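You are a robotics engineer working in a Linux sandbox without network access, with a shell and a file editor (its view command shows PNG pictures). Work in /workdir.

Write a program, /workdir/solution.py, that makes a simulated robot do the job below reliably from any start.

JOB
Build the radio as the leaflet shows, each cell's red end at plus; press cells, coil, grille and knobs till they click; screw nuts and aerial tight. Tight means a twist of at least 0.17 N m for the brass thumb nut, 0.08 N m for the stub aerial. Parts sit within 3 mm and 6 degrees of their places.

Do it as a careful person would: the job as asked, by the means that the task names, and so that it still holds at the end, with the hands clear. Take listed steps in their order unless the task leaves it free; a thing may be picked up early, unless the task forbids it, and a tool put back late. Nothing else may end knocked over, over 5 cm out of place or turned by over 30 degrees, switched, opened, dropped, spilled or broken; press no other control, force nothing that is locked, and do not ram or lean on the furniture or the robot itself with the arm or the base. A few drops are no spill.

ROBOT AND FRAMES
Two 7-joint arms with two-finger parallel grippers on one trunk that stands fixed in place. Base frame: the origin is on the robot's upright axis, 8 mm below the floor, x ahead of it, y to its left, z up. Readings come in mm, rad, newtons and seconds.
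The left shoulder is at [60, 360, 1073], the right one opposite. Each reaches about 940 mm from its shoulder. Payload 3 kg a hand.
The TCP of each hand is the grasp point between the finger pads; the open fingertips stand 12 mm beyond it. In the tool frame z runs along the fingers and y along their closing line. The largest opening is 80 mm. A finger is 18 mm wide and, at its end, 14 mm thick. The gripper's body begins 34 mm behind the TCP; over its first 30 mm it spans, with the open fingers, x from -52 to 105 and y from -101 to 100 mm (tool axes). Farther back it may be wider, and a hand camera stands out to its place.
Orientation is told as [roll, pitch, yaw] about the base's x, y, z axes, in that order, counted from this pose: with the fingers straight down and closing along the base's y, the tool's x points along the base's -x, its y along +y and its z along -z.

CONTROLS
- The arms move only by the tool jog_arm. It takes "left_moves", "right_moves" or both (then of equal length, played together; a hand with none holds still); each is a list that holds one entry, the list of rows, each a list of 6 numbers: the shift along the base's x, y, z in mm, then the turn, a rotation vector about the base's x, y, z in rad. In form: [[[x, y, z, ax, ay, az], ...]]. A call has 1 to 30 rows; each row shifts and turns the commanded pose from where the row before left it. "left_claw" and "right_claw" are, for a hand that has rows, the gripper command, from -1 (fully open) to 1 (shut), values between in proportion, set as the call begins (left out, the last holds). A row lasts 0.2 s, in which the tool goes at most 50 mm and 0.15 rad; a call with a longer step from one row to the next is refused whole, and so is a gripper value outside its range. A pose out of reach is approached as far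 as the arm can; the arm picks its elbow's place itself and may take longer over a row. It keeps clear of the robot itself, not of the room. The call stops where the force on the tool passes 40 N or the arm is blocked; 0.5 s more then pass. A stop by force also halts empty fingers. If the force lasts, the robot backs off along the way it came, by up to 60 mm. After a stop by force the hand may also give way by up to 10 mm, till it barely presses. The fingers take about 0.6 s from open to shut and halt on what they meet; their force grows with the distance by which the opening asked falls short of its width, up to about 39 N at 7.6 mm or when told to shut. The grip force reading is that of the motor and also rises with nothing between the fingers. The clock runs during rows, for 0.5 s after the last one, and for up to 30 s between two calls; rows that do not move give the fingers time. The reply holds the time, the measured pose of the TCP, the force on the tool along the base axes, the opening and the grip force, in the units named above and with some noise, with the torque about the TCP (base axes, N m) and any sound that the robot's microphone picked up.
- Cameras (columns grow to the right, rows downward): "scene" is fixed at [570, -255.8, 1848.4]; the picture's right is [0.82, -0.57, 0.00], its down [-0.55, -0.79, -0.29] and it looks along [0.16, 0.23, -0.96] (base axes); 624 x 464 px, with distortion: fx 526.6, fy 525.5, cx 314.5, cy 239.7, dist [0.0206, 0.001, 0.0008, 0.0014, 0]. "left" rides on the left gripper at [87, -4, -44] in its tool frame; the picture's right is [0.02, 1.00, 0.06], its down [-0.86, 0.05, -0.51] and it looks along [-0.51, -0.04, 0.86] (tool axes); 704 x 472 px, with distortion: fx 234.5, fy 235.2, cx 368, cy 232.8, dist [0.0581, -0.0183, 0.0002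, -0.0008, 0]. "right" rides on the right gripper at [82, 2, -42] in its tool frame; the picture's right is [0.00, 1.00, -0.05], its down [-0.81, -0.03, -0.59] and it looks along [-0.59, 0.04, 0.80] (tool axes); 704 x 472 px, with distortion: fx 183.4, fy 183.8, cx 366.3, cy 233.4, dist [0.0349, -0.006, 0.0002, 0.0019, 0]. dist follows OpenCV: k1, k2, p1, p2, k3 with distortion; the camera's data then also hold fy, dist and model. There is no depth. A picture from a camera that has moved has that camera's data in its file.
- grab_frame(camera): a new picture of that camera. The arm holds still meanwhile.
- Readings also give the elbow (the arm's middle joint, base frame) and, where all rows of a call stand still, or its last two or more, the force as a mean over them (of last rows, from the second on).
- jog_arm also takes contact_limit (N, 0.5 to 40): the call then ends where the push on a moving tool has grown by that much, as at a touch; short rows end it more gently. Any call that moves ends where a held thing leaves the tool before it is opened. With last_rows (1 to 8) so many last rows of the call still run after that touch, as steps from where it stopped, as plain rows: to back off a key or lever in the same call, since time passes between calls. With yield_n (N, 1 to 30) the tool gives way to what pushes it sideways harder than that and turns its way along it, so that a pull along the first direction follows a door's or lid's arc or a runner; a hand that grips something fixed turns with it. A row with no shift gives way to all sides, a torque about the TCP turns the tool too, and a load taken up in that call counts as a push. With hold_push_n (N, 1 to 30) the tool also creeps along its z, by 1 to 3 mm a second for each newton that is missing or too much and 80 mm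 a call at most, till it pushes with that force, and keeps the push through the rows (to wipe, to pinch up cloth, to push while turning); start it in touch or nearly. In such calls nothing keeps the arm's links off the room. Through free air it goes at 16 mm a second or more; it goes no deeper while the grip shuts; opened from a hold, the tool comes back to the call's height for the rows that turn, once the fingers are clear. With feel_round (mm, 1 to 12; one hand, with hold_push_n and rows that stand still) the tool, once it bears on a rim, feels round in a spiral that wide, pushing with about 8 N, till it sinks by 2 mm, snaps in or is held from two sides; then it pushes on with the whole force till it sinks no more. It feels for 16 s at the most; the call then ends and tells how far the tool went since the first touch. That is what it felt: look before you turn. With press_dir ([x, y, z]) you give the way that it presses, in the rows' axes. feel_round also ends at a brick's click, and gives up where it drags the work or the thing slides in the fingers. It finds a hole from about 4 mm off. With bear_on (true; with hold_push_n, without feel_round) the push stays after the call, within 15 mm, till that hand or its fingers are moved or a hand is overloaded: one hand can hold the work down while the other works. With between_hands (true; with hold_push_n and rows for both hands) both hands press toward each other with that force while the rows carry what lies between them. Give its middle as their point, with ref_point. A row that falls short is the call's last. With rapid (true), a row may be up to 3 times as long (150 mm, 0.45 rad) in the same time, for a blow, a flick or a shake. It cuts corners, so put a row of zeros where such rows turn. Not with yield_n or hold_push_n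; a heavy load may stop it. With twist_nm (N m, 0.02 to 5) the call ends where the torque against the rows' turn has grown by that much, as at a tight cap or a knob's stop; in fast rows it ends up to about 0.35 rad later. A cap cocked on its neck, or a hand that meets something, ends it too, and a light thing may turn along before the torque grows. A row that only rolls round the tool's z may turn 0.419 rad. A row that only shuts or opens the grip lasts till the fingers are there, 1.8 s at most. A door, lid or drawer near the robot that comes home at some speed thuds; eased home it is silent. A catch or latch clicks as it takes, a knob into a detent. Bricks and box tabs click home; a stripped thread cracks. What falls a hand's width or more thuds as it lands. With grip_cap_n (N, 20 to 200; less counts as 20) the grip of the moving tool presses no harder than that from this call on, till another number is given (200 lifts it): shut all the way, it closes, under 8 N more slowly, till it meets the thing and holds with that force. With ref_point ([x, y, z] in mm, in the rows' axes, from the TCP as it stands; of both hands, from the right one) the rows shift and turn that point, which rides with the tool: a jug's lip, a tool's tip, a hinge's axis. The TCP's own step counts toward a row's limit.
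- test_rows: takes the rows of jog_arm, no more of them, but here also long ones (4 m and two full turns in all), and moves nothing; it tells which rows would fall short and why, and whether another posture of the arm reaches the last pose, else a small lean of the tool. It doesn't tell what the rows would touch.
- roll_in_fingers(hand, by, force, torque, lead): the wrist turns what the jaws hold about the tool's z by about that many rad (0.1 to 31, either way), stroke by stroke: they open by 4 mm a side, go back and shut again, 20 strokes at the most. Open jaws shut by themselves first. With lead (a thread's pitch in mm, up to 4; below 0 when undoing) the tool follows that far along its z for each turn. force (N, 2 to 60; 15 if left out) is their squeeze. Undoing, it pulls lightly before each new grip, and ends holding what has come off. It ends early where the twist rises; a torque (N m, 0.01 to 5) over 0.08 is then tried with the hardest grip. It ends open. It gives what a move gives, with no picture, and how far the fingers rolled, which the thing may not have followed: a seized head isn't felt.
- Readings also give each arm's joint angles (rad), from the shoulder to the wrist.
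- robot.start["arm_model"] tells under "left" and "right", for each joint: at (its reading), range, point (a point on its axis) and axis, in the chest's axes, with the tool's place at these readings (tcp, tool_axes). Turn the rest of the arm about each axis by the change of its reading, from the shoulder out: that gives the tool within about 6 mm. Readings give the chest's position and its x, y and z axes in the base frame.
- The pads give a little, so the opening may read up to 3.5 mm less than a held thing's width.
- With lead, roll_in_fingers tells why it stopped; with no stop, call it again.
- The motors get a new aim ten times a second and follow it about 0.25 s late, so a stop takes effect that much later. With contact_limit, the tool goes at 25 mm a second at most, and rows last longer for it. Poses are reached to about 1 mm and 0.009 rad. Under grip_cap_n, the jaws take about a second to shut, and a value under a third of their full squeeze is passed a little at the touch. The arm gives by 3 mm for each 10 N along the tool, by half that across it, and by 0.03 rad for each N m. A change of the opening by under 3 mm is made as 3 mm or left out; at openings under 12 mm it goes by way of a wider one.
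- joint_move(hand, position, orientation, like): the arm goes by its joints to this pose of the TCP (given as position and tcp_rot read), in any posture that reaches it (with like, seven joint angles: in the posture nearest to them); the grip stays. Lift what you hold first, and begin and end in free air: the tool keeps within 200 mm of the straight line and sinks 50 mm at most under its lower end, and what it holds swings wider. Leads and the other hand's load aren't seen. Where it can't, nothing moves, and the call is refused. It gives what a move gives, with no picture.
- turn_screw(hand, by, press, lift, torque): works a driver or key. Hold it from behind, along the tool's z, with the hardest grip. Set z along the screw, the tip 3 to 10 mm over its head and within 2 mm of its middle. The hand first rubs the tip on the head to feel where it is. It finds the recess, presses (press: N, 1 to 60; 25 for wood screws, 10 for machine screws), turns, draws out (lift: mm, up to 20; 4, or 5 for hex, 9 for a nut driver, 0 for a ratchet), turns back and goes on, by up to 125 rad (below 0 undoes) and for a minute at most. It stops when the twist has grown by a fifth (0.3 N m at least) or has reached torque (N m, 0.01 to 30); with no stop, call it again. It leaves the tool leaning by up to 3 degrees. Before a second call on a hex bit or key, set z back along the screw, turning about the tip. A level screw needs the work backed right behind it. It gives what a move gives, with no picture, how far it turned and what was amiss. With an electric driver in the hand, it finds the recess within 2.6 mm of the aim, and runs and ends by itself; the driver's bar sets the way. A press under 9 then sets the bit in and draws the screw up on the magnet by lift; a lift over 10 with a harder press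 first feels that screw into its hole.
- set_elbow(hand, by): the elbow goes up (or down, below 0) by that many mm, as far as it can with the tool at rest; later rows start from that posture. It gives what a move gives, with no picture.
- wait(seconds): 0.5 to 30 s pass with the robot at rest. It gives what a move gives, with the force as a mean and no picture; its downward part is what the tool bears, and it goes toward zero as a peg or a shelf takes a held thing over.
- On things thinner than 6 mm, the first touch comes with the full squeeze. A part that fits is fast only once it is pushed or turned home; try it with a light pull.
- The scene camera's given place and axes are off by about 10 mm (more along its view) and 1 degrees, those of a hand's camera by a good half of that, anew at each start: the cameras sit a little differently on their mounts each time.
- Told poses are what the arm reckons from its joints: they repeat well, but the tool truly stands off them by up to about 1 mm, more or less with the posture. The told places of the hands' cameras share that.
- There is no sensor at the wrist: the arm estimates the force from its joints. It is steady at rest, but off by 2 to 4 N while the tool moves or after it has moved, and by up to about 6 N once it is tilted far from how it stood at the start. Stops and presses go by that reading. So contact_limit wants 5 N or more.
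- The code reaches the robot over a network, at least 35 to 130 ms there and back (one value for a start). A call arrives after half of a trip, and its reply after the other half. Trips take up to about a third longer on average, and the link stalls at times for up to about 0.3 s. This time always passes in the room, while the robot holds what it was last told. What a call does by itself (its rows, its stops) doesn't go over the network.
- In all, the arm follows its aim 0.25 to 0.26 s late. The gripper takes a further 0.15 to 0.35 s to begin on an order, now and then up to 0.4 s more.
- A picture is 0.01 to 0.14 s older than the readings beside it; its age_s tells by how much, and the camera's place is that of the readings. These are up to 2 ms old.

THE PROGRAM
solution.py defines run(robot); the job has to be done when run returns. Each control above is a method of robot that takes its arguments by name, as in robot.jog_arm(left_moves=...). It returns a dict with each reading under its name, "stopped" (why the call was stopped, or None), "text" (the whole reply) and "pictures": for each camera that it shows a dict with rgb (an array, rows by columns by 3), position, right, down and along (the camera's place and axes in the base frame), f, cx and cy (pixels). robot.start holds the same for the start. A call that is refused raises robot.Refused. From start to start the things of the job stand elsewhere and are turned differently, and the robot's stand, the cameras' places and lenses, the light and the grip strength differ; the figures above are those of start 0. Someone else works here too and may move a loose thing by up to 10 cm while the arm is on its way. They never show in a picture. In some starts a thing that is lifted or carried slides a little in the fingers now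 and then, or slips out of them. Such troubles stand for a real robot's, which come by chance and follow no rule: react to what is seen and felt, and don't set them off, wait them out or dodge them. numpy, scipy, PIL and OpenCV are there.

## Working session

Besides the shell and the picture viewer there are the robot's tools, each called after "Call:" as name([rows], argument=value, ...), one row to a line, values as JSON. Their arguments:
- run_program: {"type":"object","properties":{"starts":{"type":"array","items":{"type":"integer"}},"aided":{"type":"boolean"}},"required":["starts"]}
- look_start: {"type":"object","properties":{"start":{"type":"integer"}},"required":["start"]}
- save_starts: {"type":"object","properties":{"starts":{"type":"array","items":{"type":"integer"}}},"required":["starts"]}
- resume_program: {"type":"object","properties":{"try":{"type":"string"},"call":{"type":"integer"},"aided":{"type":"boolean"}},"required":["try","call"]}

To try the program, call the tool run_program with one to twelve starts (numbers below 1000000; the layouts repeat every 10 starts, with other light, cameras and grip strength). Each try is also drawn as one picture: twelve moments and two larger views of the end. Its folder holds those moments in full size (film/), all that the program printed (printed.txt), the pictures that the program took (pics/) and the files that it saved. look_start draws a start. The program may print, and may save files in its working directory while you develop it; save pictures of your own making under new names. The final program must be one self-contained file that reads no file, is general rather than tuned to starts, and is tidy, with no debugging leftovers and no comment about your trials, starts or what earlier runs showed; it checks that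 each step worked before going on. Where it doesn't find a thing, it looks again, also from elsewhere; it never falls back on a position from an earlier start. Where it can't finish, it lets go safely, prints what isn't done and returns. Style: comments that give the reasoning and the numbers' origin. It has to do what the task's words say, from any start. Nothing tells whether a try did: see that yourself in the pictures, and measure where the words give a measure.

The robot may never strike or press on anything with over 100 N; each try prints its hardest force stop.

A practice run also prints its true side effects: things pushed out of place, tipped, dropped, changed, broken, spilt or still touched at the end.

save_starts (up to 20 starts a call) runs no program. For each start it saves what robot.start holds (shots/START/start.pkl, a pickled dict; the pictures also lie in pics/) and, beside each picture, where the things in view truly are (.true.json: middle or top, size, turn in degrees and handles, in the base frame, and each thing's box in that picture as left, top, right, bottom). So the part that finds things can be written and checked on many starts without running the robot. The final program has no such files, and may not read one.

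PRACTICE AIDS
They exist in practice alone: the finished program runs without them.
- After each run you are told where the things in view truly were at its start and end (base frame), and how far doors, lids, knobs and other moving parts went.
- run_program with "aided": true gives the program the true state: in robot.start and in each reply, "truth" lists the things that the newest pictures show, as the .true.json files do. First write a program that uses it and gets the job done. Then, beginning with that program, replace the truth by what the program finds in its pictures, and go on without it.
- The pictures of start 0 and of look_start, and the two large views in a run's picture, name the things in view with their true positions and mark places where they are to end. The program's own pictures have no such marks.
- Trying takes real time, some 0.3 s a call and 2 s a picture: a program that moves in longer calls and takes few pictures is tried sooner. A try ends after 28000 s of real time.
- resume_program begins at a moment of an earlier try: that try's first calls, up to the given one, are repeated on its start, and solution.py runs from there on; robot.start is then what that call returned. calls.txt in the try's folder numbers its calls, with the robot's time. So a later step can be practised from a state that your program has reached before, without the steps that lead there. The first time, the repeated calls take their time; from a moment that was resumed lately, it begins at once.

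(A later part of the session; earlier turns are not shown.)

Call:
resume_program(try="010_start3", call=250)

```text
start 3: the program crashed; ended at 409 s after 75 calls; force stops 0; side effects: none; picture: runs/011_start3/film.png
truly, at the start (base frame, mm): radio back shell middle [669.0, 46.0, 764.0], turned -90.0 degrees; red choke middle [729.0, -127.0, 749.0], turned 85.0 degrees; round radio speaker middle [776.0, 247.0, 750.0], turned -75.0 degrees; blue radio board middle [767.0, 341.0, 760.0], turned -93.0 degrees; green radio board middle [890.0, 303.0, 760.0], turned -67.0 degrees; radio front shell middle [846.0, -239.0, 757.0], turned -82.0 degrees; copper aerial coil middle [684.0, 348.0, 743.0], turned 101.0 degrees; purple laptop cell middle [556.0, 332.0, 744.0], turned -86.0 degrees; purple laptop cell middle [565.0, 135.0, 744.0], turned 80.0 degrees; brass thumb nut middle [810.0, -52.0, 743.0], turned -110.0 degrees; brass thumb nut middle [627.0, -225.0, 743.0], turned -41.0 degrees; black speaker grille middle [817.0, 184.0, 743.0], turned -64.0 degrees; red radio knob middle [634.0, -152.0, 744.0], turned -97.0 degrees; white radio knob middle [670.0, 250.0, 744.0], turned -95.0 degrees; stub aerial middle [632.0, -297.0, 770.0], turned -121.0 degrees; porcelain lamp holder middle [697.0, 588.0, 750.0], turned -142.0 degrees
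truly, at the end (base frame, mm): radio back shell middle [671.0, 45.0, 764.0], turned -90.0 degrees; red choke middle [683.0, -46.0, 753.0], turned -90.0 degrees; round radio speaker middle [672.0, 106.0, 762.0], turned -44.0 degrees; blue radio board middle [636.0, 32.0, 768.0], turned -89.0 degrees; green radio board middle [636.0, -34.0, 768.0], turned -90.0 degrees; radio front shell middle [808.0, -268.0, 757.0], turned -82.0 degrees; copper aerial coil middle [721.0, 107.0, 755.0], turned -90.0 degrees; purple laptop cell middle [714.0, 25.0, 756.0], turned -89.0 degrees; purple laptop cell middle [679.0, 25.0, 756.0], turned -89.0 degrees; brass thumb nut middle [810.0, -52.0, 743.0], turned -110.0 degrees; brass thumb nut middle [627.0, -225.0, 743.0], turned -41.0 degrees; black speaker grille middle [817.0, 184.0, 743.0], turned -64.0 degrees; red radio knob middle [634.0, -152.0, 744.0], turned -97.0 degrees; white radio knob middle [670.0, 250.0, 744.0], turned -95.0 degrees; stub aerial middle [632.0, -297.0, 770.0], turned -121.0 degrees; green screwdriver middle [907.0, -421.0, 747.0], turned 6.0 degrees
[250] plan green board None inf ['left', 'right']
[250] shift green board left [888. 305. 736.] -> [825. 300. 736.]
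[256]    refit green board [ 1.8 -0.7 -0. ] 0.70
[259]    refit green board [ 0.  -0.1 -0.3] 0.66
[259]    refit green board [-0.   0.  -0.1] 0.69
[266]   took green board left width 6 opening 6.7 grip 28.1
[271]   hold [-0.28  0.21  0.  ] [0.    0.002 0.004] [0.86 0.86 0.86]
[275] plan green board left 2.2 ['left', 'right']
[279]    refit green board [-1.   0.8  0.1] 0.64
[282]    refit green board [ 0.6 -0.7 -1.1] 0.73
[282]    refit green board [ 0.  -0.3 -0.4] 0.72
[286]   took green board left width 18 opening 17.3 grip 28.0
[286] snap
[291]   hold [-0.02  0.38  0.54] [-0.001  0.     0.009] [0.84 0.85 0.84]
[291]   radio [-0.15 -0.19 -0.71] 0.88
[293] hover [ 0.1 -0.3 11. ]
[294] lower False [0.3 0.3 0.6]
[295] push None [0.3 0.1 0.6] [1.5 0.3 5.4]
[299] snap
[299] plan front None inf ['left', 'right']
[299] goal front [ 846. -238.  737.] -> [ 806. -268.  737.] -1.43 [] 0.3333333333333333
[304]    refit front [ 1.1 -0.3 -0.1] 0.86
[307]    refit front [ 0.2  0.  -0.2] 0.72
[307]    refit front [-0.1 -0.   0. ] 0.79
[313]    refit front [0.9 0.4 0.1] 0.84
[313] plan front right 1.8 ['left', 'right']
[317]    refit front [0.2 0.2 0.3] 0.82
[320]    refit front [ 0.1  0.2 -0.3] 0.69
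[320]    refit front [-0.  -0.   0.1] 0.76
[324]   took front right width 20 opening 23.7 grip 28.0
Traceback (most recent call last):
  File "solution.py", line 1545, in run
    step=STEPS[i]; t,g=B.pick_for(step); h=g.hand; snap(B); seat=B.aim_at(step,t,g); off=lambda: np.round(B.offset(t,seat),1)
                       ~~~~~~~~~~^^^^^^
  File "solution.py", line 1474, in pick_for
    self.take(thing, grip)
    ~~~~~~~~~^^^^^^^^^^^^^
  File "solution.py", line 1177, in take
    self.pinch(thing, grip)
    ~~~~~~~~~~^^^^^^^^^^^^^
  File "solution.py", line 1174, in pinch
    raise Trouble(f"the fingers shut to {held} mm on the {thing.kind}")
<run_path>.Trouble: the fingers shut to 23.7 mm on the front
```

```bash
cd /workdir && wc -l src/*.py && cat build.sh
```

```text
  207 src/p1_geom.py
   93 src/p2_models.py
  398 src/p3_vision.py
  151 src/p4_motion.py
  147 src/p5_bench.py
  264 src/p6_hands.py
  241 src/p7_job.py
 1501 total
#!/bin/bash
# build.sh [extra files]: concatenates the sources into solution.py
cd /workdir; cat src/p*.py "$@" > solution.py; python3 -m py_compile solution.py
```

```bash
cd /workdir && cat src/p1_geom.py src/p2_models.py
```

```text
import collections
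import functools
import itertools
import re

import cv2
import numpy as np
from scipy.spatial.transform import Rotation

# ---------------------------------------------------------------- frames
# Lengths are in mm, angles in rad, forces in N. A pose is a 4 x 4 matrix.

UP = np.array([0.0, 0.0, 1.0])


def frame(xyz=(0, 0, 0), turn=(0, 0, 0)):
    """The pose at xyz, turned by a rotation vector."""
    pose = np.eye(4)
    pose[:3, :3] = cv2.Rodrigues(np.array(turn, float))[0]
    pose[:3, 3] = xyz
    return pose


def flat(x, y, z, yaw=0.0):
    """A level pose."""
    return frame((x, y, z), (0, 0, yaw))


def inv(pose):
    back = np.eye(4)
    back[:3, :3] = pose[:3, :3].T
    back[:3, 3] = -pose[:3, :3].T @ pose[:3, 3]
    return back


def apply(pose, points):
    return np.asarray(points, float) @ pose[:3, :3].T + pose[:3, 3]


def raised(pose, height):
    return frame((0, 0, height)) @ pose


def yaw_of(pose):
    return float(np.arctan2(pose[1, 0], pose[0, 0]))


def turn_between(start, end):
    """The rotation vector, in base axes, that takes one pose's axes to the other's."""
    return Rotation.from_matrix(end[:3, :3] @ start[:3, :3].T).as_rotvec()


def wrap(angle, period=2 * np.pi):
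    return (angle + period / 2) % period - period / 2


def length(vectors):
    return np.linalg.norm(vectors, axis=-1)


def unit(vectors):
    return vectors / (length(vectors)[..., None] + 1e-12)


def spaced(low, high, step):
    """Middles of equal pieces, each about a step long."""
    count = max(1, int(round((high - low) / step)))
    return low + (np.arange(count) + 0.5) * (high - low) / count


# ---------------------------------------------------------------- solids


class Solid:
    """A box, or a round body about its z, with its foot on z = 0 of its own frame.

    size is the half width along x and y; a round body's size is its radius at foot and top.
    paint names the colour of side and top. edges tells which edges show well in pictures:
    t the top ones, s the upright ones or a round body's outline, f those at the foot, and
    n only the near half of the top (a hole, whose far wall blurs its rim).
    """

    def __init__(self, pose, size, height, is_round, paint, edges):
        self.pose, self.back = pose, inv(pose)
        self.size, self.height = np.array(size, float), float(height)
        self.is_round, self.edges = is_round, edges
        self.paint = paint if isinstance(paint, tuple) else (paint, paint)
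        self.middle = apply(pose, (0, 0, height / 2))
        self.radius = np.hypot(max(size) if is_round else np.hypot(*size), height / 2)

    def rim(self, level, step):
        """Points round the foot (level 0) or top (level 1), with their outward directions."""
        if self.is_round:
            radius = self.size[0] + level * (self.size[1] - self.size[0])
            angles = spaced(0, 2 * np.pi, min(0.6, step / radius))
            outward = np.c_[np.cos(angles), np.sin(angles), 0 * angles]
            return outward * radius + UP * level * self.height, outward
        points, outward = [], []
        for axis, sign in itertools.product((0, 1), (-1, 1)):
            # Blur rounds off the corners, so the last 0.8 mm of an edge is left out.
            reach = max(self.size[1 - axis] - 0.8, 0.01)
            along = spaced(-reach, reach, step)
            normal = np.eye(3)[axis] * sign
            points.append(normal * self.size[axis] + np.outer(along, np.eye(3)[1 - axis]))
            outward.append(np.tile(normal, (len(along), 1)))
        return np.vstack(points) + UP * level * self.height, np.vstack(outward)

    def edge_points(self, eye, step):
        """Points on the edges as seen from eye, and the edges' directions there."""
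        eye = apply(self.back, eye)
        points, ways = [np.zeros((0, 3))], [np.zeros((0, 3))]
        for code, level in (("t", 1), ("f", 0), ("n", 1)):
            if code in self.edges:
                rim, outward = self.rim(level, step)
                keep = np.sum((eye - rim) * outward, 1) > (-5 if code == "n" else -np.inf)
                points.append(rim[keep])
                ways.append(np.cross(UP, outward[keep]))
        if "s" in self.edges:
            levels = spaced(0.08, 0.92, step / self.height)[:, None]
            for foot, top in self.upright_edges(eye):
                points.append(foot + levels * (top - foot))
                ways.append(np.tile(unit(top - foot), (len(levels), 1)))
        return apply(self.pose, np.vstack(points)), np.vstack(ways) @ self.pose[:3, :3].T

    def upright_edges(self, eye):
        lift = UP * self.height
        if not self.is_round:
            feet = [np.r_[self.size * signs, 0] for signs in itertools.product((-1, 1), repeat=2)]
            return [(foot, foot + lift) for foot in feet]
        # The outline of a cone runs where the view grazes it.
        widening = (self.size[1] - self.size[0]) / self.height
        graze = (self.size[0] + widening * eye[2]) / (np.hypot(eye[0], eye[1]) + 1e-9)
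        if abs(graze) >= 1:
            return []
        angles = np.arctan2(eye[1], eye[0]) + np.arccos(graze) * np.array([-1, 1])
        outward = np.c_[np.cos(angles), np.sin(angles), 0 * angles]
        return [(way * self.size[0], way * self.size[1] + lift) for way in outward]

    def face_points(self, step):
        """Points spread over the faces, their outward directions, and whether they lie on the top."""
        wide = (max(self.size),) * 2 if self.is_round else self.size
        grid = np.array([(x, y, 0) for x in spaced(-wide[0], wide[0], step)
                         for y in spaced(-wide[1], wide[1], step)])
        foot, top = (grid[length(grid) < radius] if self.is_round else grid for radius in self.size)
        faces = [(top + UP * self.height, 0 * top + UP)]
        if self.height > 0.5:
            faces += [(foot, 0 * foot - UP)] + [self.rim(level, step) for level in spaced(0, 1, step / self.height)]
        points, outward = (np.vstack(column) for column in zip(*faces))
        return apply(self.pose, points), outward @ self.pose[:3, :3].T, np.arange(len(points)) < len(top)

    def blocks(self, eye, points, margin=-0.2):
        """Whether the solid, grown by margin, stands between eye and each point."""
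        start = apply(self.back, eye) - UP * self.height / 2
        way = (points - eye) @ self.pose[:3, :3] + 1e-9
        half = np.r_[self.size, self.height / 2] + margin
        if self.is_round:
            half[:2] = self.size.min() + margin
        if half.min() <= 0:
            return np.zeros(len(points), bool)
        first, second = (-half - start) / way, (half - start) / way
        enter, leave = np.minimum(first, second), np.maximum(first, second)
        if self.is_round:
            square = np.sum(way[:, :2] ** 2, 1)
            nearest = -(way[:, :2] @ start[:2]) / square
            room = nearest ** 2 - (start[:2] @ start[:2] - half[0] ** 2) / square
            chord = np.where(room > 0, np.sqrt(np.abs(room)), -1.0)
            enter[:, :2], leave[:, :2] = (nearest - chord)[:, None], (nearest + chord)[:, None]
        return np.maximum(enter.max(1), 0) < np.minimum(leave.min(1), 1)

    def distance(self, points):
        """How far each point lies outside the solid (below 0: inside)."""
        local = apply(self.back, points)
        upward = np.abs(local[:, 2] - self.height / 2) - self.height / 2
        if self.is_round:
            beyond = np.c_[length(local[:, :2]) - self.size.max(), upward]
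        else:
            beyond = np.c_[np.abs(local[:, :2]) - self.size, upward]
        return length(np.maximum(beyond, 0)) + np.minimum(beyond.max(1), 0)


def box(x, y, wide, deep, foot, top, paint=None, edges=""):
    return Solid(frame((x, y, foot)), (wide / 2, deep / 2), top - foot, False, paint, edges)


def disc(x, y, diameter, foot, top, paint=None, edges=""):
    """An upright round body; with two diameters (foot, top) it is a cone."""
    radii = np.ones(2) * diameter / 2
    return Solid(frame((x, y, foot)), radii, top - foot, True, paint, edges)


def rod(start, end, diameter, paint=None, edges=""):
    """A round body that lies along the x axis."""
    pose = frame((start, 0, 0), (0, np.pi / 2, 0))
    return Solid(pose, (diameter / 2,) * 2, end - start, True, paint, edges)


def hidden(solids, eye, points, margin=-0.2):
    """Whether any of the solids hides each point from eye."""
    covered = np.zeros(len(points), bool)
    sight = unit(points - eye)
    for solid in solids:
        toward = solid.middle - eye
        passing = toward @ toward - (sight @ toward) ** 2
        near = np.flatnonzero(~covered & (passing < (solid.radius + abs(margin) * 2) ** 2))
        if len(near):
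            covered[near] = solid.blocks(eye, points[near], margin)
    return covered


# ---------------------------------------------------------------- the parts
# Shapes were measured from close pictures, to about 0.2 mm. Each part's frame has its origin
# in the middle of its underside (cell and coil: on the axis). The shells' x runs along the
# long side from the speaker to the choke, their y toward the coil.

POSTS = ((-102, -52), (102, 52))
SHAFTS = {"blue board": (12, -36), "green board": (78, -36)}
PEG_SPAN = {"blue board": 17, "green board": 22}
CELL_ROWS = (43, 8)
CELL_X, COIL_AT, SPEAKER_AT, CHOKE_AT, AERIAL_AT = 20, (-62, 50), (-62, 0), (90, 12), (-100, 50)
FLOOR, RIM, FACE = 4.0, 15.0, 28.4  # back shell's floor and rim; front shell's face over its edge


def back_shell():
    solids = [box(0, 0, 240, 140, 0, FLOOR, "brown")]
    solids += [box(0, y, 240, 3.6, FLOOR, RIM, "brown", "t") for y in (-68.2, 68.2)]
    solids += [box(x, 0, 3.6, 133, FLOOR, RIM, "brown", "t") for x in (-118.2, 118.2)]
    for post in POSTS:
        solids += [disc(*post, 12, FLOOR, 41, "brown", "s"), disc(*post, 5.8, 41, 57, None, "s")]
    for name, (x, y) in SHAFTS.items():
        solids += [box(x, y, 51.8, 35.8, FLOOR, 7, (None, name.split()[0]), "t")]
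        solids += [disc(x + side * PEG_SPAN[name], y + 12, 4, 7, 15, None, "s") for side in (-1, 1)]
    corners = list(itertools.product((-1, 1), repeat=2))
    for y in CELL_ROWS:
        solids += [box(CELL_X, y, 29, 13, FLOOR, FLOOR + 0.3, None, "t")]  # the minus and plus label
        solids += [box(CELL_X + side * 34.4, y, 2.2, 10, FLOOR, 23.7, None, "t") for side in (-1, 1)]
        solids += [box(CELL_X + a * 19.5, y + b * 10.9, 6, 3, FLOOR, 20, None, "t") for a, b in corners]
    x, y = COIL_AT
    solids += [box(x + side * 27.9, y, 2.2, 10, FLOOR, 22.2, None, "t") for side in (-1, 1)]
    solids += [box(x + a * 15.6, y + b * 9.9, 6, 3, FLOOR, 19, None, "t") for a, b in corners]
    solids += [disc(*SPEAKER_AT, 35.5, FLOOR, 16.3, None, "s"), disc(*SPEAKER_AT, 29.7, 16.3, 16.4, None, "t")]
    solids += [box(*CHOKE_AT, 35.3, 31.2, FLOOR, 10.7, None, "t"), box(*CHOKE_AT, 30.2, 26.1, 10.7, 10.8, None, "t")]
    return solids


def front_shell():
    solids = [box(0, 0, 240, 140, 0, FACE, (None, "pale"), "tsf"), box(20, 20, 90, 20, FACE, 43.5, None, "tsf")]
    holes = [(*SPEAKER_AT, 46.7)] + [(*at, 7.3) for at in POSTS] + [(*at, 9.3) for at in SHAFTS.values()]
    solids += [disc(x, y, width, FACE, FACE + 0.1, None, "n") for x, y, width in holes]
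    return solids + [disc(*AERIAL_AT, 18.2, FACE, 29.4, None, "t"), disc(*AERIAL_AT, 5, 29.4, 38, None, "s")]


def board(name):
    return [box(0, 0, 56, 40, 0, 1.6, (None, name.split()[0]), "t"), box(0, 0, 17.8, 17.8, 1.6, 21.2, None, "ts"),
            disc(0, 0, 8.5, 21.2, 24), disc(0, 0, 6, 24, 50, None, "s"),
            disc(20, -11, 8, 1.6, 9, None, "ts"), box(-19.5, -12.3, 10.5, 7, 1.6, 4.3, None, "t")] + [
                disc(side * PEG_SPAN[name], 12, 5.1, 1.6, 1.7, None, "n") for side in (-1, 1)]


MODELS = {
    "back": back_shell(),
    "front": front_shell(),
    "coil": [rod(-19, 19, 15.5, "copper", "s"), rod(-26, -19, 10, None, "sf"), rod(19, 26, 10, None, "st")],
    "cell": [rod(-31.9, 21.5, 17.9, "purple", "sf"), rod(21.5, 31.2, 17.7, "red", "stf")],
    "choke": [box(0, 0, 27.5, 23.5, 0, 22.8, ("black", None), "tsf"), box(0, 0, 17, 23, 22.8, 25.8, (None, "red"), "t")],
    "speaker": [disc(0, 0, 27, 0, 19.4, "black", "sf"), disc(0, 0, 56, 19.4, 28.7, None, "tsf"),
                disc(0, 0, 50.4, 28.7, 28.8, "black", "t")],
    "blue board": board("blue board"),
    "green board": board("green board"),
    "nut": [disc(0, 0, 14, 0, 4), disc(0, 0, 24.6, 4, 14.6, "brass", "tsf"), disc(0, 0, 6.3, 14.6, 14.7, None, "t")],
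    "grille": [disc(0, 0, 45, 0, 5.6), disc(0, 0, 55.4, 5.6, 14.4, "black", "tsf")],
    "red knob": [disc(0, 0, (24.5, 20.4), 0, 17.6, "red", "tsf")],
    "white knob": [disc(0, 0, (32.4, 28.2), 0, 17.6, (None, "pale"), "tsf")],
    "aerial": [disc(0, 0, 22.8, 0, 15.3, None, "tsf"), disc(0, 0, (22, 13), 15.3, 18.5),
               disc(0, 0, 11.3, 18.5, 63, "black", "sf"), disc(0, 0, 12.6, 63, 69, "black", "ts")],
}
REST = {"coil": 7.5, "cell": 8.5}  # height of the origin over the bench, where it isn't 0
FLIPPED = ("front", "blue board", "green board")  # these look much alike when turned half round
# One simple body round each part, for planning.
OUTLINES = {
    "back": box(0, 0, 240, 140, 0, 57), "front": box(0, 0, 240, 140, 0, 44),
    "coil": box(0, 0, 52, 15.5, -7.5, 7.5), "cell": box(0, 0, 65, 18, -8.5, 8.5), "choke": box(0, 0, 28, 24, 0, 27),
    "blue board": box(0, 0, 56, 40, 0, 50), "green board": box(0, 0, 56, 40, 0, 50),
    "speaker": disc(0, 0, 56, 0, 29), "grille": disc(0, 0, 56, 0, 16), "nut": disc(0, 0, 25, 0, 15),
    "red knob": disc(0, 0, 24.5, 0, 18), "white knob": disc(0, 0, 32.4, 0, 18), "aerial": disc(0, 0, 23, 0, 70),
}


@functools.cache
def gripper(opening):
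    """The hand in the tool frame: its body, then the fingers, which slant outward over the pads."""
    solids = [box(0, 0, 40, 202, -50, -34), box(0, 0, 60, 202, -105, -50), box(-37, 0, 33, 32, -84, -44)]
    for side in (-1, 1):
        solids += [box(0, side * (opening / 2 + (inner + outer) / 2), 18, outer - inner, *span)
                   for inner, outer, span in ((0, 14.5, (-6, 12)), (3, 20, (-14, -6)), (7, 26.5, (-34, -14)))]
    return solids


def whole_hand(opening):
    """The same with camera and wrist, which the camera itself never sees."""
    return [box(96, 0, 40, 40, -85, -45), disc(0, 0, 100, -260, -105)] + gripper(round(opening))
```

```bash
cd /workdir && cat src/p3_vision.py
```

```text
# ---------------------------------------------------------------- pictures


def edge_floor(brightness):
    """The change per pixel that an edge must pass: the grain plus the streaks of the bench."""
    return 2 + 0.03 * brightness


# Colours as logarithms against the bench's own, which cancels light and colour cast: the mean
# and the spread of (brightness, red less green, blue less green), measured on the parts.
PAINTS = {
    "bench": ((-0.05, 0.0, 0.0), (0.3, 0.07, 0.045)),
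    "scuff": ((0.17, 0.17, -0.03), (0.15, 0.06, 0.06)),
    "black": ((-1.0, 0.15, 0.1), (0.5, 0.07, 0.07)),
    "steel": ((0.1, 0.17, 0.12), (0.22, 0.06, 0.06)),
    "pale": ((0.7, 0.22, 0.03), (0.18, 0.06, 0.1)),
    "brown": ((-0.7, 0.36, 0.04), (0.45, 0.07, 0.06)),
    "blue": ((-0.25, -0.15, 0.63), (0.3, 0.2, 0.17)),
    "green": ((-0.35, -0.42, -0.22), (0.3, 0.18, 0.08)),
    "brass": ((-0.1, 0.33, -0.4), (0.45, 0.09, 0.13)),
    "copper": ((-0.45, 0.65, -0.28), (0.4, 0.16, 0.15)),
    "red": ((-0.2, 1.1, 0.03), (0.4, 0.25, 0.18)),
    "purple": ((0.08, 0.4, 0.62), (0.4, 0.13, 0.18)),
}
LABEL = {paint: index for index, paint in enumerate(PAINTS)}
UNSEEN = 255


class Lens:
    """What has been learnt about one hand's camera."""

    def __init__(self):
        self.mount = np.eye(4)  # the true camera in the told camera's axes
        self.bench_colour = None


class View:
    """A picture of a hand's camera, with the places of camera and tool."""

    def __init__(self, picture, lens, tool, opening):
        self.lens, self.tool = lens, tool
        self.told = frame(picture["position"])
        axes = np.array([picture["right"], picture["down"], picture["along"]], float)
        self.told[:3, :3] = Rotation.from_matrix(axes.T).as_matrix()
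        self.focal = np.array([picture["f"], picture.get("fy", picture["f"])])
        self.centre = np.array([picture["cx"], picture["cy"]])
        self.dist = np.array(picture.get("dist", np.zeros(5)), float)
        self.image = cv2.GaussianBlur(picture["rgb"].astype(np.float32), (0, 0), 0.6)
        self.shape = np.array(self.image.shape[1::-1])
        self.hand_solids = gripper(round(opening))
        self.others = []  # (key, solids, pose) of the things known to stand in the picture

    @property
    def camera(self):
        return self.told @ self.lens.mount

    def pixels(self, points):
        """Where points, given in the camera's axes, show."""
        depth = np.maximum(points[..., 2], 1.0)
        x, y = np.clip(points[..., 0] / depth, -2.6, 2.6), np.clip(points[..., 1] / depth, -1.9, 1.9)
        k1, k2, p1, p2, k3 = self.dist
        r = x * x + y * y
        stretch = 1 + r * (k1 + r * (k2 + r * k3))
        bent = np.stack([x * stretch + 2 * p1 * x * y + p2 * (r + 2 * x * x),
                         y * stretch + 2 * p2 * x * y + p1 * (r + 2 * y * y)], -1)
        return bent * self.focal + self.centre

    def project(self, points):
        return self.pixels(apply(inv(self.camera), points))

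    def in_picture(self, points):
        local = apply(inv(self.camera), points)
        pixels = self.pixels(local)
        # The lens formula folds back beyond about 60 degrees off the axis (tangent 1.7).
        return pixels, (length(local[:, :2]) < 1.7 * local[:, 2]) & np.all((pixels > 6) & (pixels < self.shape - 7), 1)

    def sees(self, points, but=None):
        """Whether points are in the picture and hidden neither by the hand nor by other things."""
        seen = self.in_picture(points)[1]
        # Margins: the hand's outline is rough; an edge close to another thing's is unsafe.
        for solids, pose, margin in [(self.hand_solids, self.tool, 1.5)] + [
                (solids, pose, 0.5) for key, solids, pose in self.others if key is not but]:
            back = inv(pose)
            seen[seen] = ~hidden(solids, apply(back, self.camera[:3, 3]), apply(back, points[seen]), margin)
        return seen

    def labels(self):
        """The likeliest paint of each pixel."""
        red, green, blue = np.log((self.image + 8) / (self.lens.bench_colour + 8)).transpose(2, 0, 1)
        measures = ((red + green + blue) / 3, red - green, blue - green)
        costs = [sum(((measure - m) / s) ** 2 / 2 + float(np.log(s)) for measure, m, s in zip(measures, *paint))
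                 for paint in PAINTS.values()]
        return np.argmin(costs, 0).astype(np.uint8)

    def paints_at(self, points):
        """The label that shows at each point; UNSEEN behind the fingers or outside the picture."""
        pixels, seen = self.in_picture(points)
        back = inv(self.tool)
        seen[seen] = ~hidden(self.hand_solids, apply(back, self.camera[:3, 3]), apply(back, points[seen]), 1.5)
        columns, rows = np.round(pixels[seen]).astype(int).T
        labels = np.full(len(points), UNSEEN, np.uint8)
        labels[seen] = self.labels[rows, columns]
        return labels

    def edge_maps(self):
        """For 8 directions, how clearly an edge runs across it within a pixel of each place."""
        smooth = cv2.GaussianBlur(self.image, (0, 0), 0.6)
        dx, dy = (cv2.Sobel(smooth, cv2.CV_32F, *order) / 8 for order in ((1, 0), (0, 1)))
        xx, xy, yy = (np.einsum("ijk,ijk->ij", a, b) for a, b in ((dx, dx), (dx, dy), (dy, dy)))
        total = xx + yy + edge_floor(length(cv2.blur(smooth, (7, 7)))) ** 2
        maps = []
        for angle in np.arange(8) * np.pi / 8:
            c, s = float(np.cos(angle)), float(np.sin(angle))
            clear = ((c * c * xx + 2 * c * s * xy + s * s * yy) / total) ** 2
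            maps.append(cv2.GaussianBlur((255 * clear).astype(np.uint8), (0, 0), 0.8))
        return np.array(maps)

    def sample(self, pixels, image=None):
        image = self.image if image is None else image
        count = pixels.size // 2
        # OpenCV takes at most 32767 points in a row, so they are laid out in a block.
        block = np.resize(pixels.astype(np.float32), (count // 1024 + 1, 1024, 2))
        values = cv2.remap(image, block, None, cv2.INTER_LINEAR, borderMode=cv2.BORDER_REPLICATE)
        return values.reshape((-1,) + image.shape[2:])[:count].reshape(pixels.shape[:-1] + image.shape[2:])


# ---------------------------------------------------------------- fitting models to edges


class Outline:
    """The edges of a model that one view should show, and the edges found near them."""

    def __init__(self, view, solids, pose, key=None):
        self.view = view
        eye = apply(inv(pose), view.camera[:3, 3])
        step = max(1.2, 2.5 * length(eye) / view.focal[0])  # a point every 2.5 pixels
        parts = [solid.edge_points(eye, step) for solid in solids if solid.edges]
        self.points, self.ways = (np.vstack(column) for column in zip(*parts))
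        self.owner = np.concatenate([[i] * len(part[0]) for i, part in enumerate(parts)])
        keep = ~hidden(solids, eye, self.points)
        keep[keep] = view.sees(apply(pose, self.points[keep]), key)
        # An edge that is seen end on has no direction in the picture.
        keep &= np.abs(np.sum(unit(self.points - eye) * self.ways, 1)) < 0.95
        self.points, self.ways, self.owner = self.points[keep], self.ways[keep], self.owner[keep]

    def pixels(self, in_camera):
        return self.view.pixels(apply(in_camera, self.points))

    def lay(self, in_camera):
        self.start = self.pixels(in_camera)
        self.along = unit(self.view.pixels(apply(in_camera, self.points + 0.1 * self.ways)) - self.start)
        self.across = self.along[:, ::-1] * (1, -1)

    def profile(self, in_camera, reach):
        """Samples the change of colour across each edge, reach pixels to both sides."""
        self.lay(in_camera)
        offsets = np.arange(-np.ceil(reach) - 1, np.ceil(reach) + 1.1, 0.5)
        line = self.start[:, None] + offsets[:, None] * self.across[:, None]
        colour = sum(self.view.sample(line + shift * self.along[:, None]) for shift in (-1.2, 0, 1.2)) / 3
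        change = colour[:, 2:] - colour[:, :-2]
        self.offsets, self.change = offsets[1:-1], length(change)
        self.floor = edge_floor(length(colour.mean(1)))[:, None]

    def match(self, in_camera, reach):
        """Picks for each point the best edge near it."""
        self.profile(in_camera, reach)
        before, here, after = self.change[:, :-2], self.change[:, 1:-1], self.change[:, 2:]
        offsets = self.offsets[1:-1] + 0.25 * (after - before) / np.maximum(2 * here - before - after, 1e-6)
        strength = np.where((here >= before) & (here > after), here ** 2 / (here ** 2 + self.floor ** 2), 0)
        merit = strength * np.sqrt(here) * np.exp(-0.5 * np.clip(offsets / (0.6 * reach), -9, 9) ** 2)
        best = (np.arange(len(merit)), merit.argmax(1))
        self.weight = strength[best]
        self.miss = np.where(self.weight > 0, offsets[best], 0)

    def shifts(self, in_camera):
        return np.sum((self.pixels(in_camera) - self.start) * self.across, 1)


def seek_edges(outlines, placer, ranges, values):
    """Tries a grid of values, each within its range, for the best agreement of edges.

    Over so short a way the pixels move about in proportion to the values.
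    """
    values, free = np.array(values, float), np.flatnonzero(ranges)
    nudged = [placer(values + np.eye(len(values))[i] * ranges[i] * 0.01) for i in free]
    slopes = []
    for index, (outline, pose) in enumerate(zip(outlines, placer(values))):
        outline.lay(pose)
        slopes.append(np.array([(outline.pixels(poses[index]) - outline.start) * 100 for poses in nudged]))
    # Grid steps of about 2 pixels, as wide as an edge shows in the maps.
    travel = np.sqrt(np.mean(np.sum(np.concatenate(slopes, 1) ** 2, 2), 1))
    counts = np.ceil(travel / 2)
    while np.prod(2 * counts + 1) > 60000:
        counts = np.ceil(counts * 0.9 - 0.5)
    grid = np.stack(np.meshgrid(*[np.linspace(-1, 1, int(2 * n + 1)) for n in counts]), -1).reshape(-1, len(free))
    score = np.zeros(len(grid))
    stride = 1 + sum(len(outline.points) for outline in outlines) // 350
    for outline, slope in zip(outlines, slopes):
        maps, (wide, high) = outline.view.edge_maps, outline.view.shape
        way = np.round(np.arctan2(outline.across[:, 1], outline.across[:, 0]) * 8 / np.pi).astype(int) % 8
        for i in range(0, len(way), stride):
            x, y = (outline.start[i] + 0.5 + grid @ slope[:, i]).astype(int).T
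            score += maps[way[i]][np.clip(y, 0, high - 1), np.clip(x, 0, wide - 1)]
    values[free] += grid[score.argmax()] * np.array(ranges)[free]
    return values


def solve_edges(outlines, placer, spreads, values, widths):
    """One step of robust least squares toward the edges that the outlines have matched.

    placer(values) gives the model's pose in each outline's camera; spreads tell how far each
    value may plausibly be from 0. Returns the values and the share of the edges found there.
    """
    def shifts(at):
        return np.concatenate([outline.shifts(pose) for outline, pose in zip(outlines, placer(at))])

    spreads, now = np.array(spreads, float), shifts(values)
    slopes = np.array([(shifts(values + nudge) - now) * 1e3 for nudge in np.diag(spreads * 1e-3)]).T
    miss = np.concatenate([outline.miss for outline in outlines]) - now
    weight = np.concatenate([outline.weight for outline in outlines])
    step = np.zeros(len(values))
    for width in widths:
        trust = weight / (1 + ((miss - slopes @ step) / width) ** 2)
        step = np.linalg.solve(slopes.T @ (slopes * trust[:, None]) + np.eye(len(values)),
                               slopes.T @ (trust * miss) - values / spreads)
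    support = weight * (np.abs(miss - slopes @ step) < 1.0)
    return values + step * spreads, float(support.sum() / (len(support) + 3))


def fit_edges(outlines, placer, spreads, values, reaches):
    """Moves values until the outlines lie on the pictures' edges, looking ever less far."""
    values, support = np.array(values, float), 0.0
    for reach in reaches:
        for outline, pose in zip(outlines, placer(values)):
            outline.match(pose, reach)
        values, support = solve_edges(outlines, placer, spreads, values, np.array([0.6, 0.4, 0.3, 0.3]) * reach)
    return values, support


def moved(pose, values):
    """The pose shifted along its own axes, then turned about its z and, with 6 values, tipped."""
    return pose @ frame(values[:3], (*(values[4:6] if len(values) > 4 else (0, 0)), values[3]))


def fit_model(views, solids, pose, ranges, spreads, key=None, axes=None):
    """The pose near this one at which the model agrees best with the views, and its support.

    ranges tell how far to search and spreads how far off it may plausibly be: along x, y, z
    and about z, x, y of axes (if none are given, the model's own).
    """
    axes = pose if axes is None else axes
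    values, support, offset = np.zeros(len(spreads)), 0.0, inv(axes) @ pose
    for stage, reaches in enumerate(((3, 2), (2, 1.5, 1.5))):
        outlines = [Outline(view, solids, moved(axes, values) @ offset, key) for view in views]
        outlines = [outline for outline in outlines if len(outline.points) > 8]
        if not outlines:
            return pose, 0.0
        cameras = [inv(outline.view.camera) for outline in outlines]

        def placer(at):
            return [camera @ moved(axes, at) @ offset for camera in cameras]

        if stage == 0 and np.any(ranges):
            values = seek_edges(outlines, placer, np.r_[ranges, np.zeros(len(values) - len(ranges))], values)
        values, support = fit_edges(outlines, placer, spreads, values, reaches)
    return moved(axes, values) @ offset, support


def calibrate(views, shell):
    """Finds how one hand's camera truly sits, from views of the back shell from all round.

    Returns the camera's correction, the shell's pose as that arm reckons it, and the support.
    """
    solids, outlines = MODELS["back"], []
    for view in views:
        # A camera sits up to 7 mm off, so at first each view gets a pose of the shell of its own.
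        pose, support = fit_model([view], solids, shell, (11, 11, 9, 0.03), (9, 9, 9, 0.05, 0.003, 0.003))
        if support > 0.3:
            outlines.append(Outline(view, solids, pose))
            outlines[-1].match(inv(view.camera) @ pose, 1.5)
    if len(outlines) < 3:
        return np.eye(4), shell, 0.0

    def placer(at):
        return [inv(outline.view.camera @ frame(at[4:7], at[7:])) @ moved(shell, at[:4]) for outline in outlines]

    spreads, values = (20, 20, 20, 0.1, 4, 4, 4, 0.01, 0.01, 0.01), np.zeros(10)
    for widths in ((20, 10, 5), (4, 2, 1)):
        values, _ = solve_edges(outlines, placer, spreads, values, widths)
    outlines = [Outline(view, solids, moved(shell, values[:4])) for view in views]
    outlines = [outline for outline in outlines if len(outline.points) > 8]
    values, support = fit_edges(outlines, placer, spreads, values, (3, 2, 1.5, 1.5))
    return frame(values[4:7], values[7:]), moved(shell, values[:4]), support


# ---------------------------------------------------------------- finding parts


@functools.cache
def painted_points(kind):
    """For each paint of a part, points spread over it and their outward directions."""
    found, step = {}, np.clip(OUTLINES[kind].radius / 10, 3.5, 10)
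    for solid in MODELS[kind]:
        points, outward, on_top = solid.face_points(step)
        for paint, which in zip(solid.paint, (~on_top, on_top)):
            if paint:
                found.setdefault(paint, []).append(np.c_[points, outward][which])
    return {paint: np.hsplit(np.vstack(rows), 2) for paint, rows in found.items()}


def paints_facing(kind, eye):
    """For each paint, the points on it that show from eye, and not at a grazing angle."""
    for paint, (points, outward) in painted_points(kind).items():
        points = points[np.sum(unit(eye - points) * outward, 1) > 0.35]
        yield paint, points[~hidden(MODELS[kind], eye, points)]


@functools.cache
def marks_of(kind):
    """(paint, points, weight): where a part shows each paint from above, and a ring where it doesn't."""
    # From straight above, the aerial shows next to nothing.
    eye = np.array([2000.0 if kind == "aerial" else 0, 0, 2000])
    marks = [(paint, points) for paint, points in paints_facing(kind, eye) if len(points)]
    paint, points = max(marks, key=lambda mark: len(mark[1]))
    rim, outward = OUTLINES[kind].rim(0, OUTLINES[kind].radius / 6)
    ring = rim + (3 + OUTLINES[kind].radius / 10) * outward + UP * points[:, 2].mean()
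    weights = np.sqrt([len(mark[1]) for mark in marks])
    return [(*mark, weight) for mark, weight in zip(marks, weights / weights.sum())] + [(paint, ring, -1.2)]


class Ground:
    """A patch of the bench as a grid, and the paints that some views show over it."""

    def __init__(self, views, low, high, level, step):
        self.views, self.level, self.step = views, level, step
        self.points = np.stack(np.meshgrid(np.arange(low[0], high[0], step), np.arange(low[1], high[1], step),
                                           [level], indexing="ij"), -1)[:, :, 0]
        self.labels = functools.cache(self.labels)
        self.share = functools.cache(self.share)

    def labels(self, height):
        points = self.points.reshape(-1, 3) + UP * height
        return np.array([view.paints_at(points).reshape(self.points.shape[:2]) for view in self.views])

    def share(self, paint, height):
        """For each place, which share of the views that see it show this paint."""
        labels = self.labels(height)
        return ((labels == LABEL[paint]).sum(0) / ((labels != UNSEEN).sum(0) + 0.2)).astype(np.float32)

    def likely_poses(self, kind, count, where=True):
        """The poses at which the part's colours fit best, one for each place."""
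        outline, (rows, columns) = OUTLINES[kind], self.points.shape[:2]
        turns = 1 if outline.is_round else int(np.pi * outline.radius / (1.5 * self.step)) * 2
        yaws, pad = np.arange(turns) * 2 * np.pi / turns, int(outline.radius / self.step) + 8
        scores = np.zeros((turns, rows, columns), np.float32)
        for paint, points, weight in marks_of(kind):
            heights = np.round((points[:, 2] + REST.get(kind, 0)) / 4.5) * 4.5
            for height in np.unique(heights):
                share = np.pad(self.share(paint, height), pad) * np.float32(weight / len(points))
                for score, yaw in zip(scores, yaws):
                    cells = np.round(apply(flat(0, 0, 0, yaw), points[heights == height]) / self.step).astype(int)
                    for i, j, _ in cells + pad:
                        score += share[i:i + rows, j:j + columns]
        # The floor, the leaflet and the next table show such colours too, but have no bench round them.
        around = cv2.GaussianBlur(self.share("bench", 0), (0, 0), outline.radius / self.step)
        best, poses = scores.max(0) * np.clip(4 * around, 0.4, 1) * where, []
        while len(poses) < count and best.max() > 0.2:
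            i, j = np.unravel_index(best.argmax(), best.shape)
            poses.append(raised(flat(*self.points[i, j], yaws[scores[:, i, j].argmax()]), REST.get(kind, 0)))
            best[length(self.points - self.points[i, j]) < 1.3 * outline.size.min() + 4] = 0
        return poses


def colour_fit(views, kind, pose, key=None):
    """How well the views show the part's paints where they should, from 0 to 1."""
    hits = {paint: [] for paint in painted_points(kind)}
    for view in views:
        for paint, points in paints_facing(kind, apply(inv(pose), view.camera[:3, 3])):
            points = apply(pose, points)
            hits[paint].extend(view.paints_at(points[view.sees(points, key)]) == LABEL[paint])
    # Each paint counts alike, unless hardly any of it is in sight.
    weights = [len(row) / (len(row) + 10) for row in hits.values()]
    return float(np.dot(weights, [sum(row) / (len(row) + 1) for row in hits.values()]) / (sum(weights) + 1e-3))


def examine(views, kind, pose, reach, key=None, flips=False):
    """Fits a part that lies within reach mm of this pose. Returns its pose and the fit's quality."""
    outline, results = OUTLINES[kind], []
    turn = 0 if outline.is_round else min(0.25, reach / outline.radius)
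    for flip in (0, np.pi) if flips and kind in FLIPPED else (0,):
        fitted, support = fit_model(views, MODELS[kind], pose @ flat(0, 0, 0, flip), (reach, reach, 0, turn),
                                    (reach + 2, reach + 2, 0.7, 2 * turn + 0.01 * (not outline.is_round) + 1e-6), key)
        results.append((fitted, support * colour_fit(views, kind, fitted, key)))
    return max(results, key=lambda result: result[1])
```

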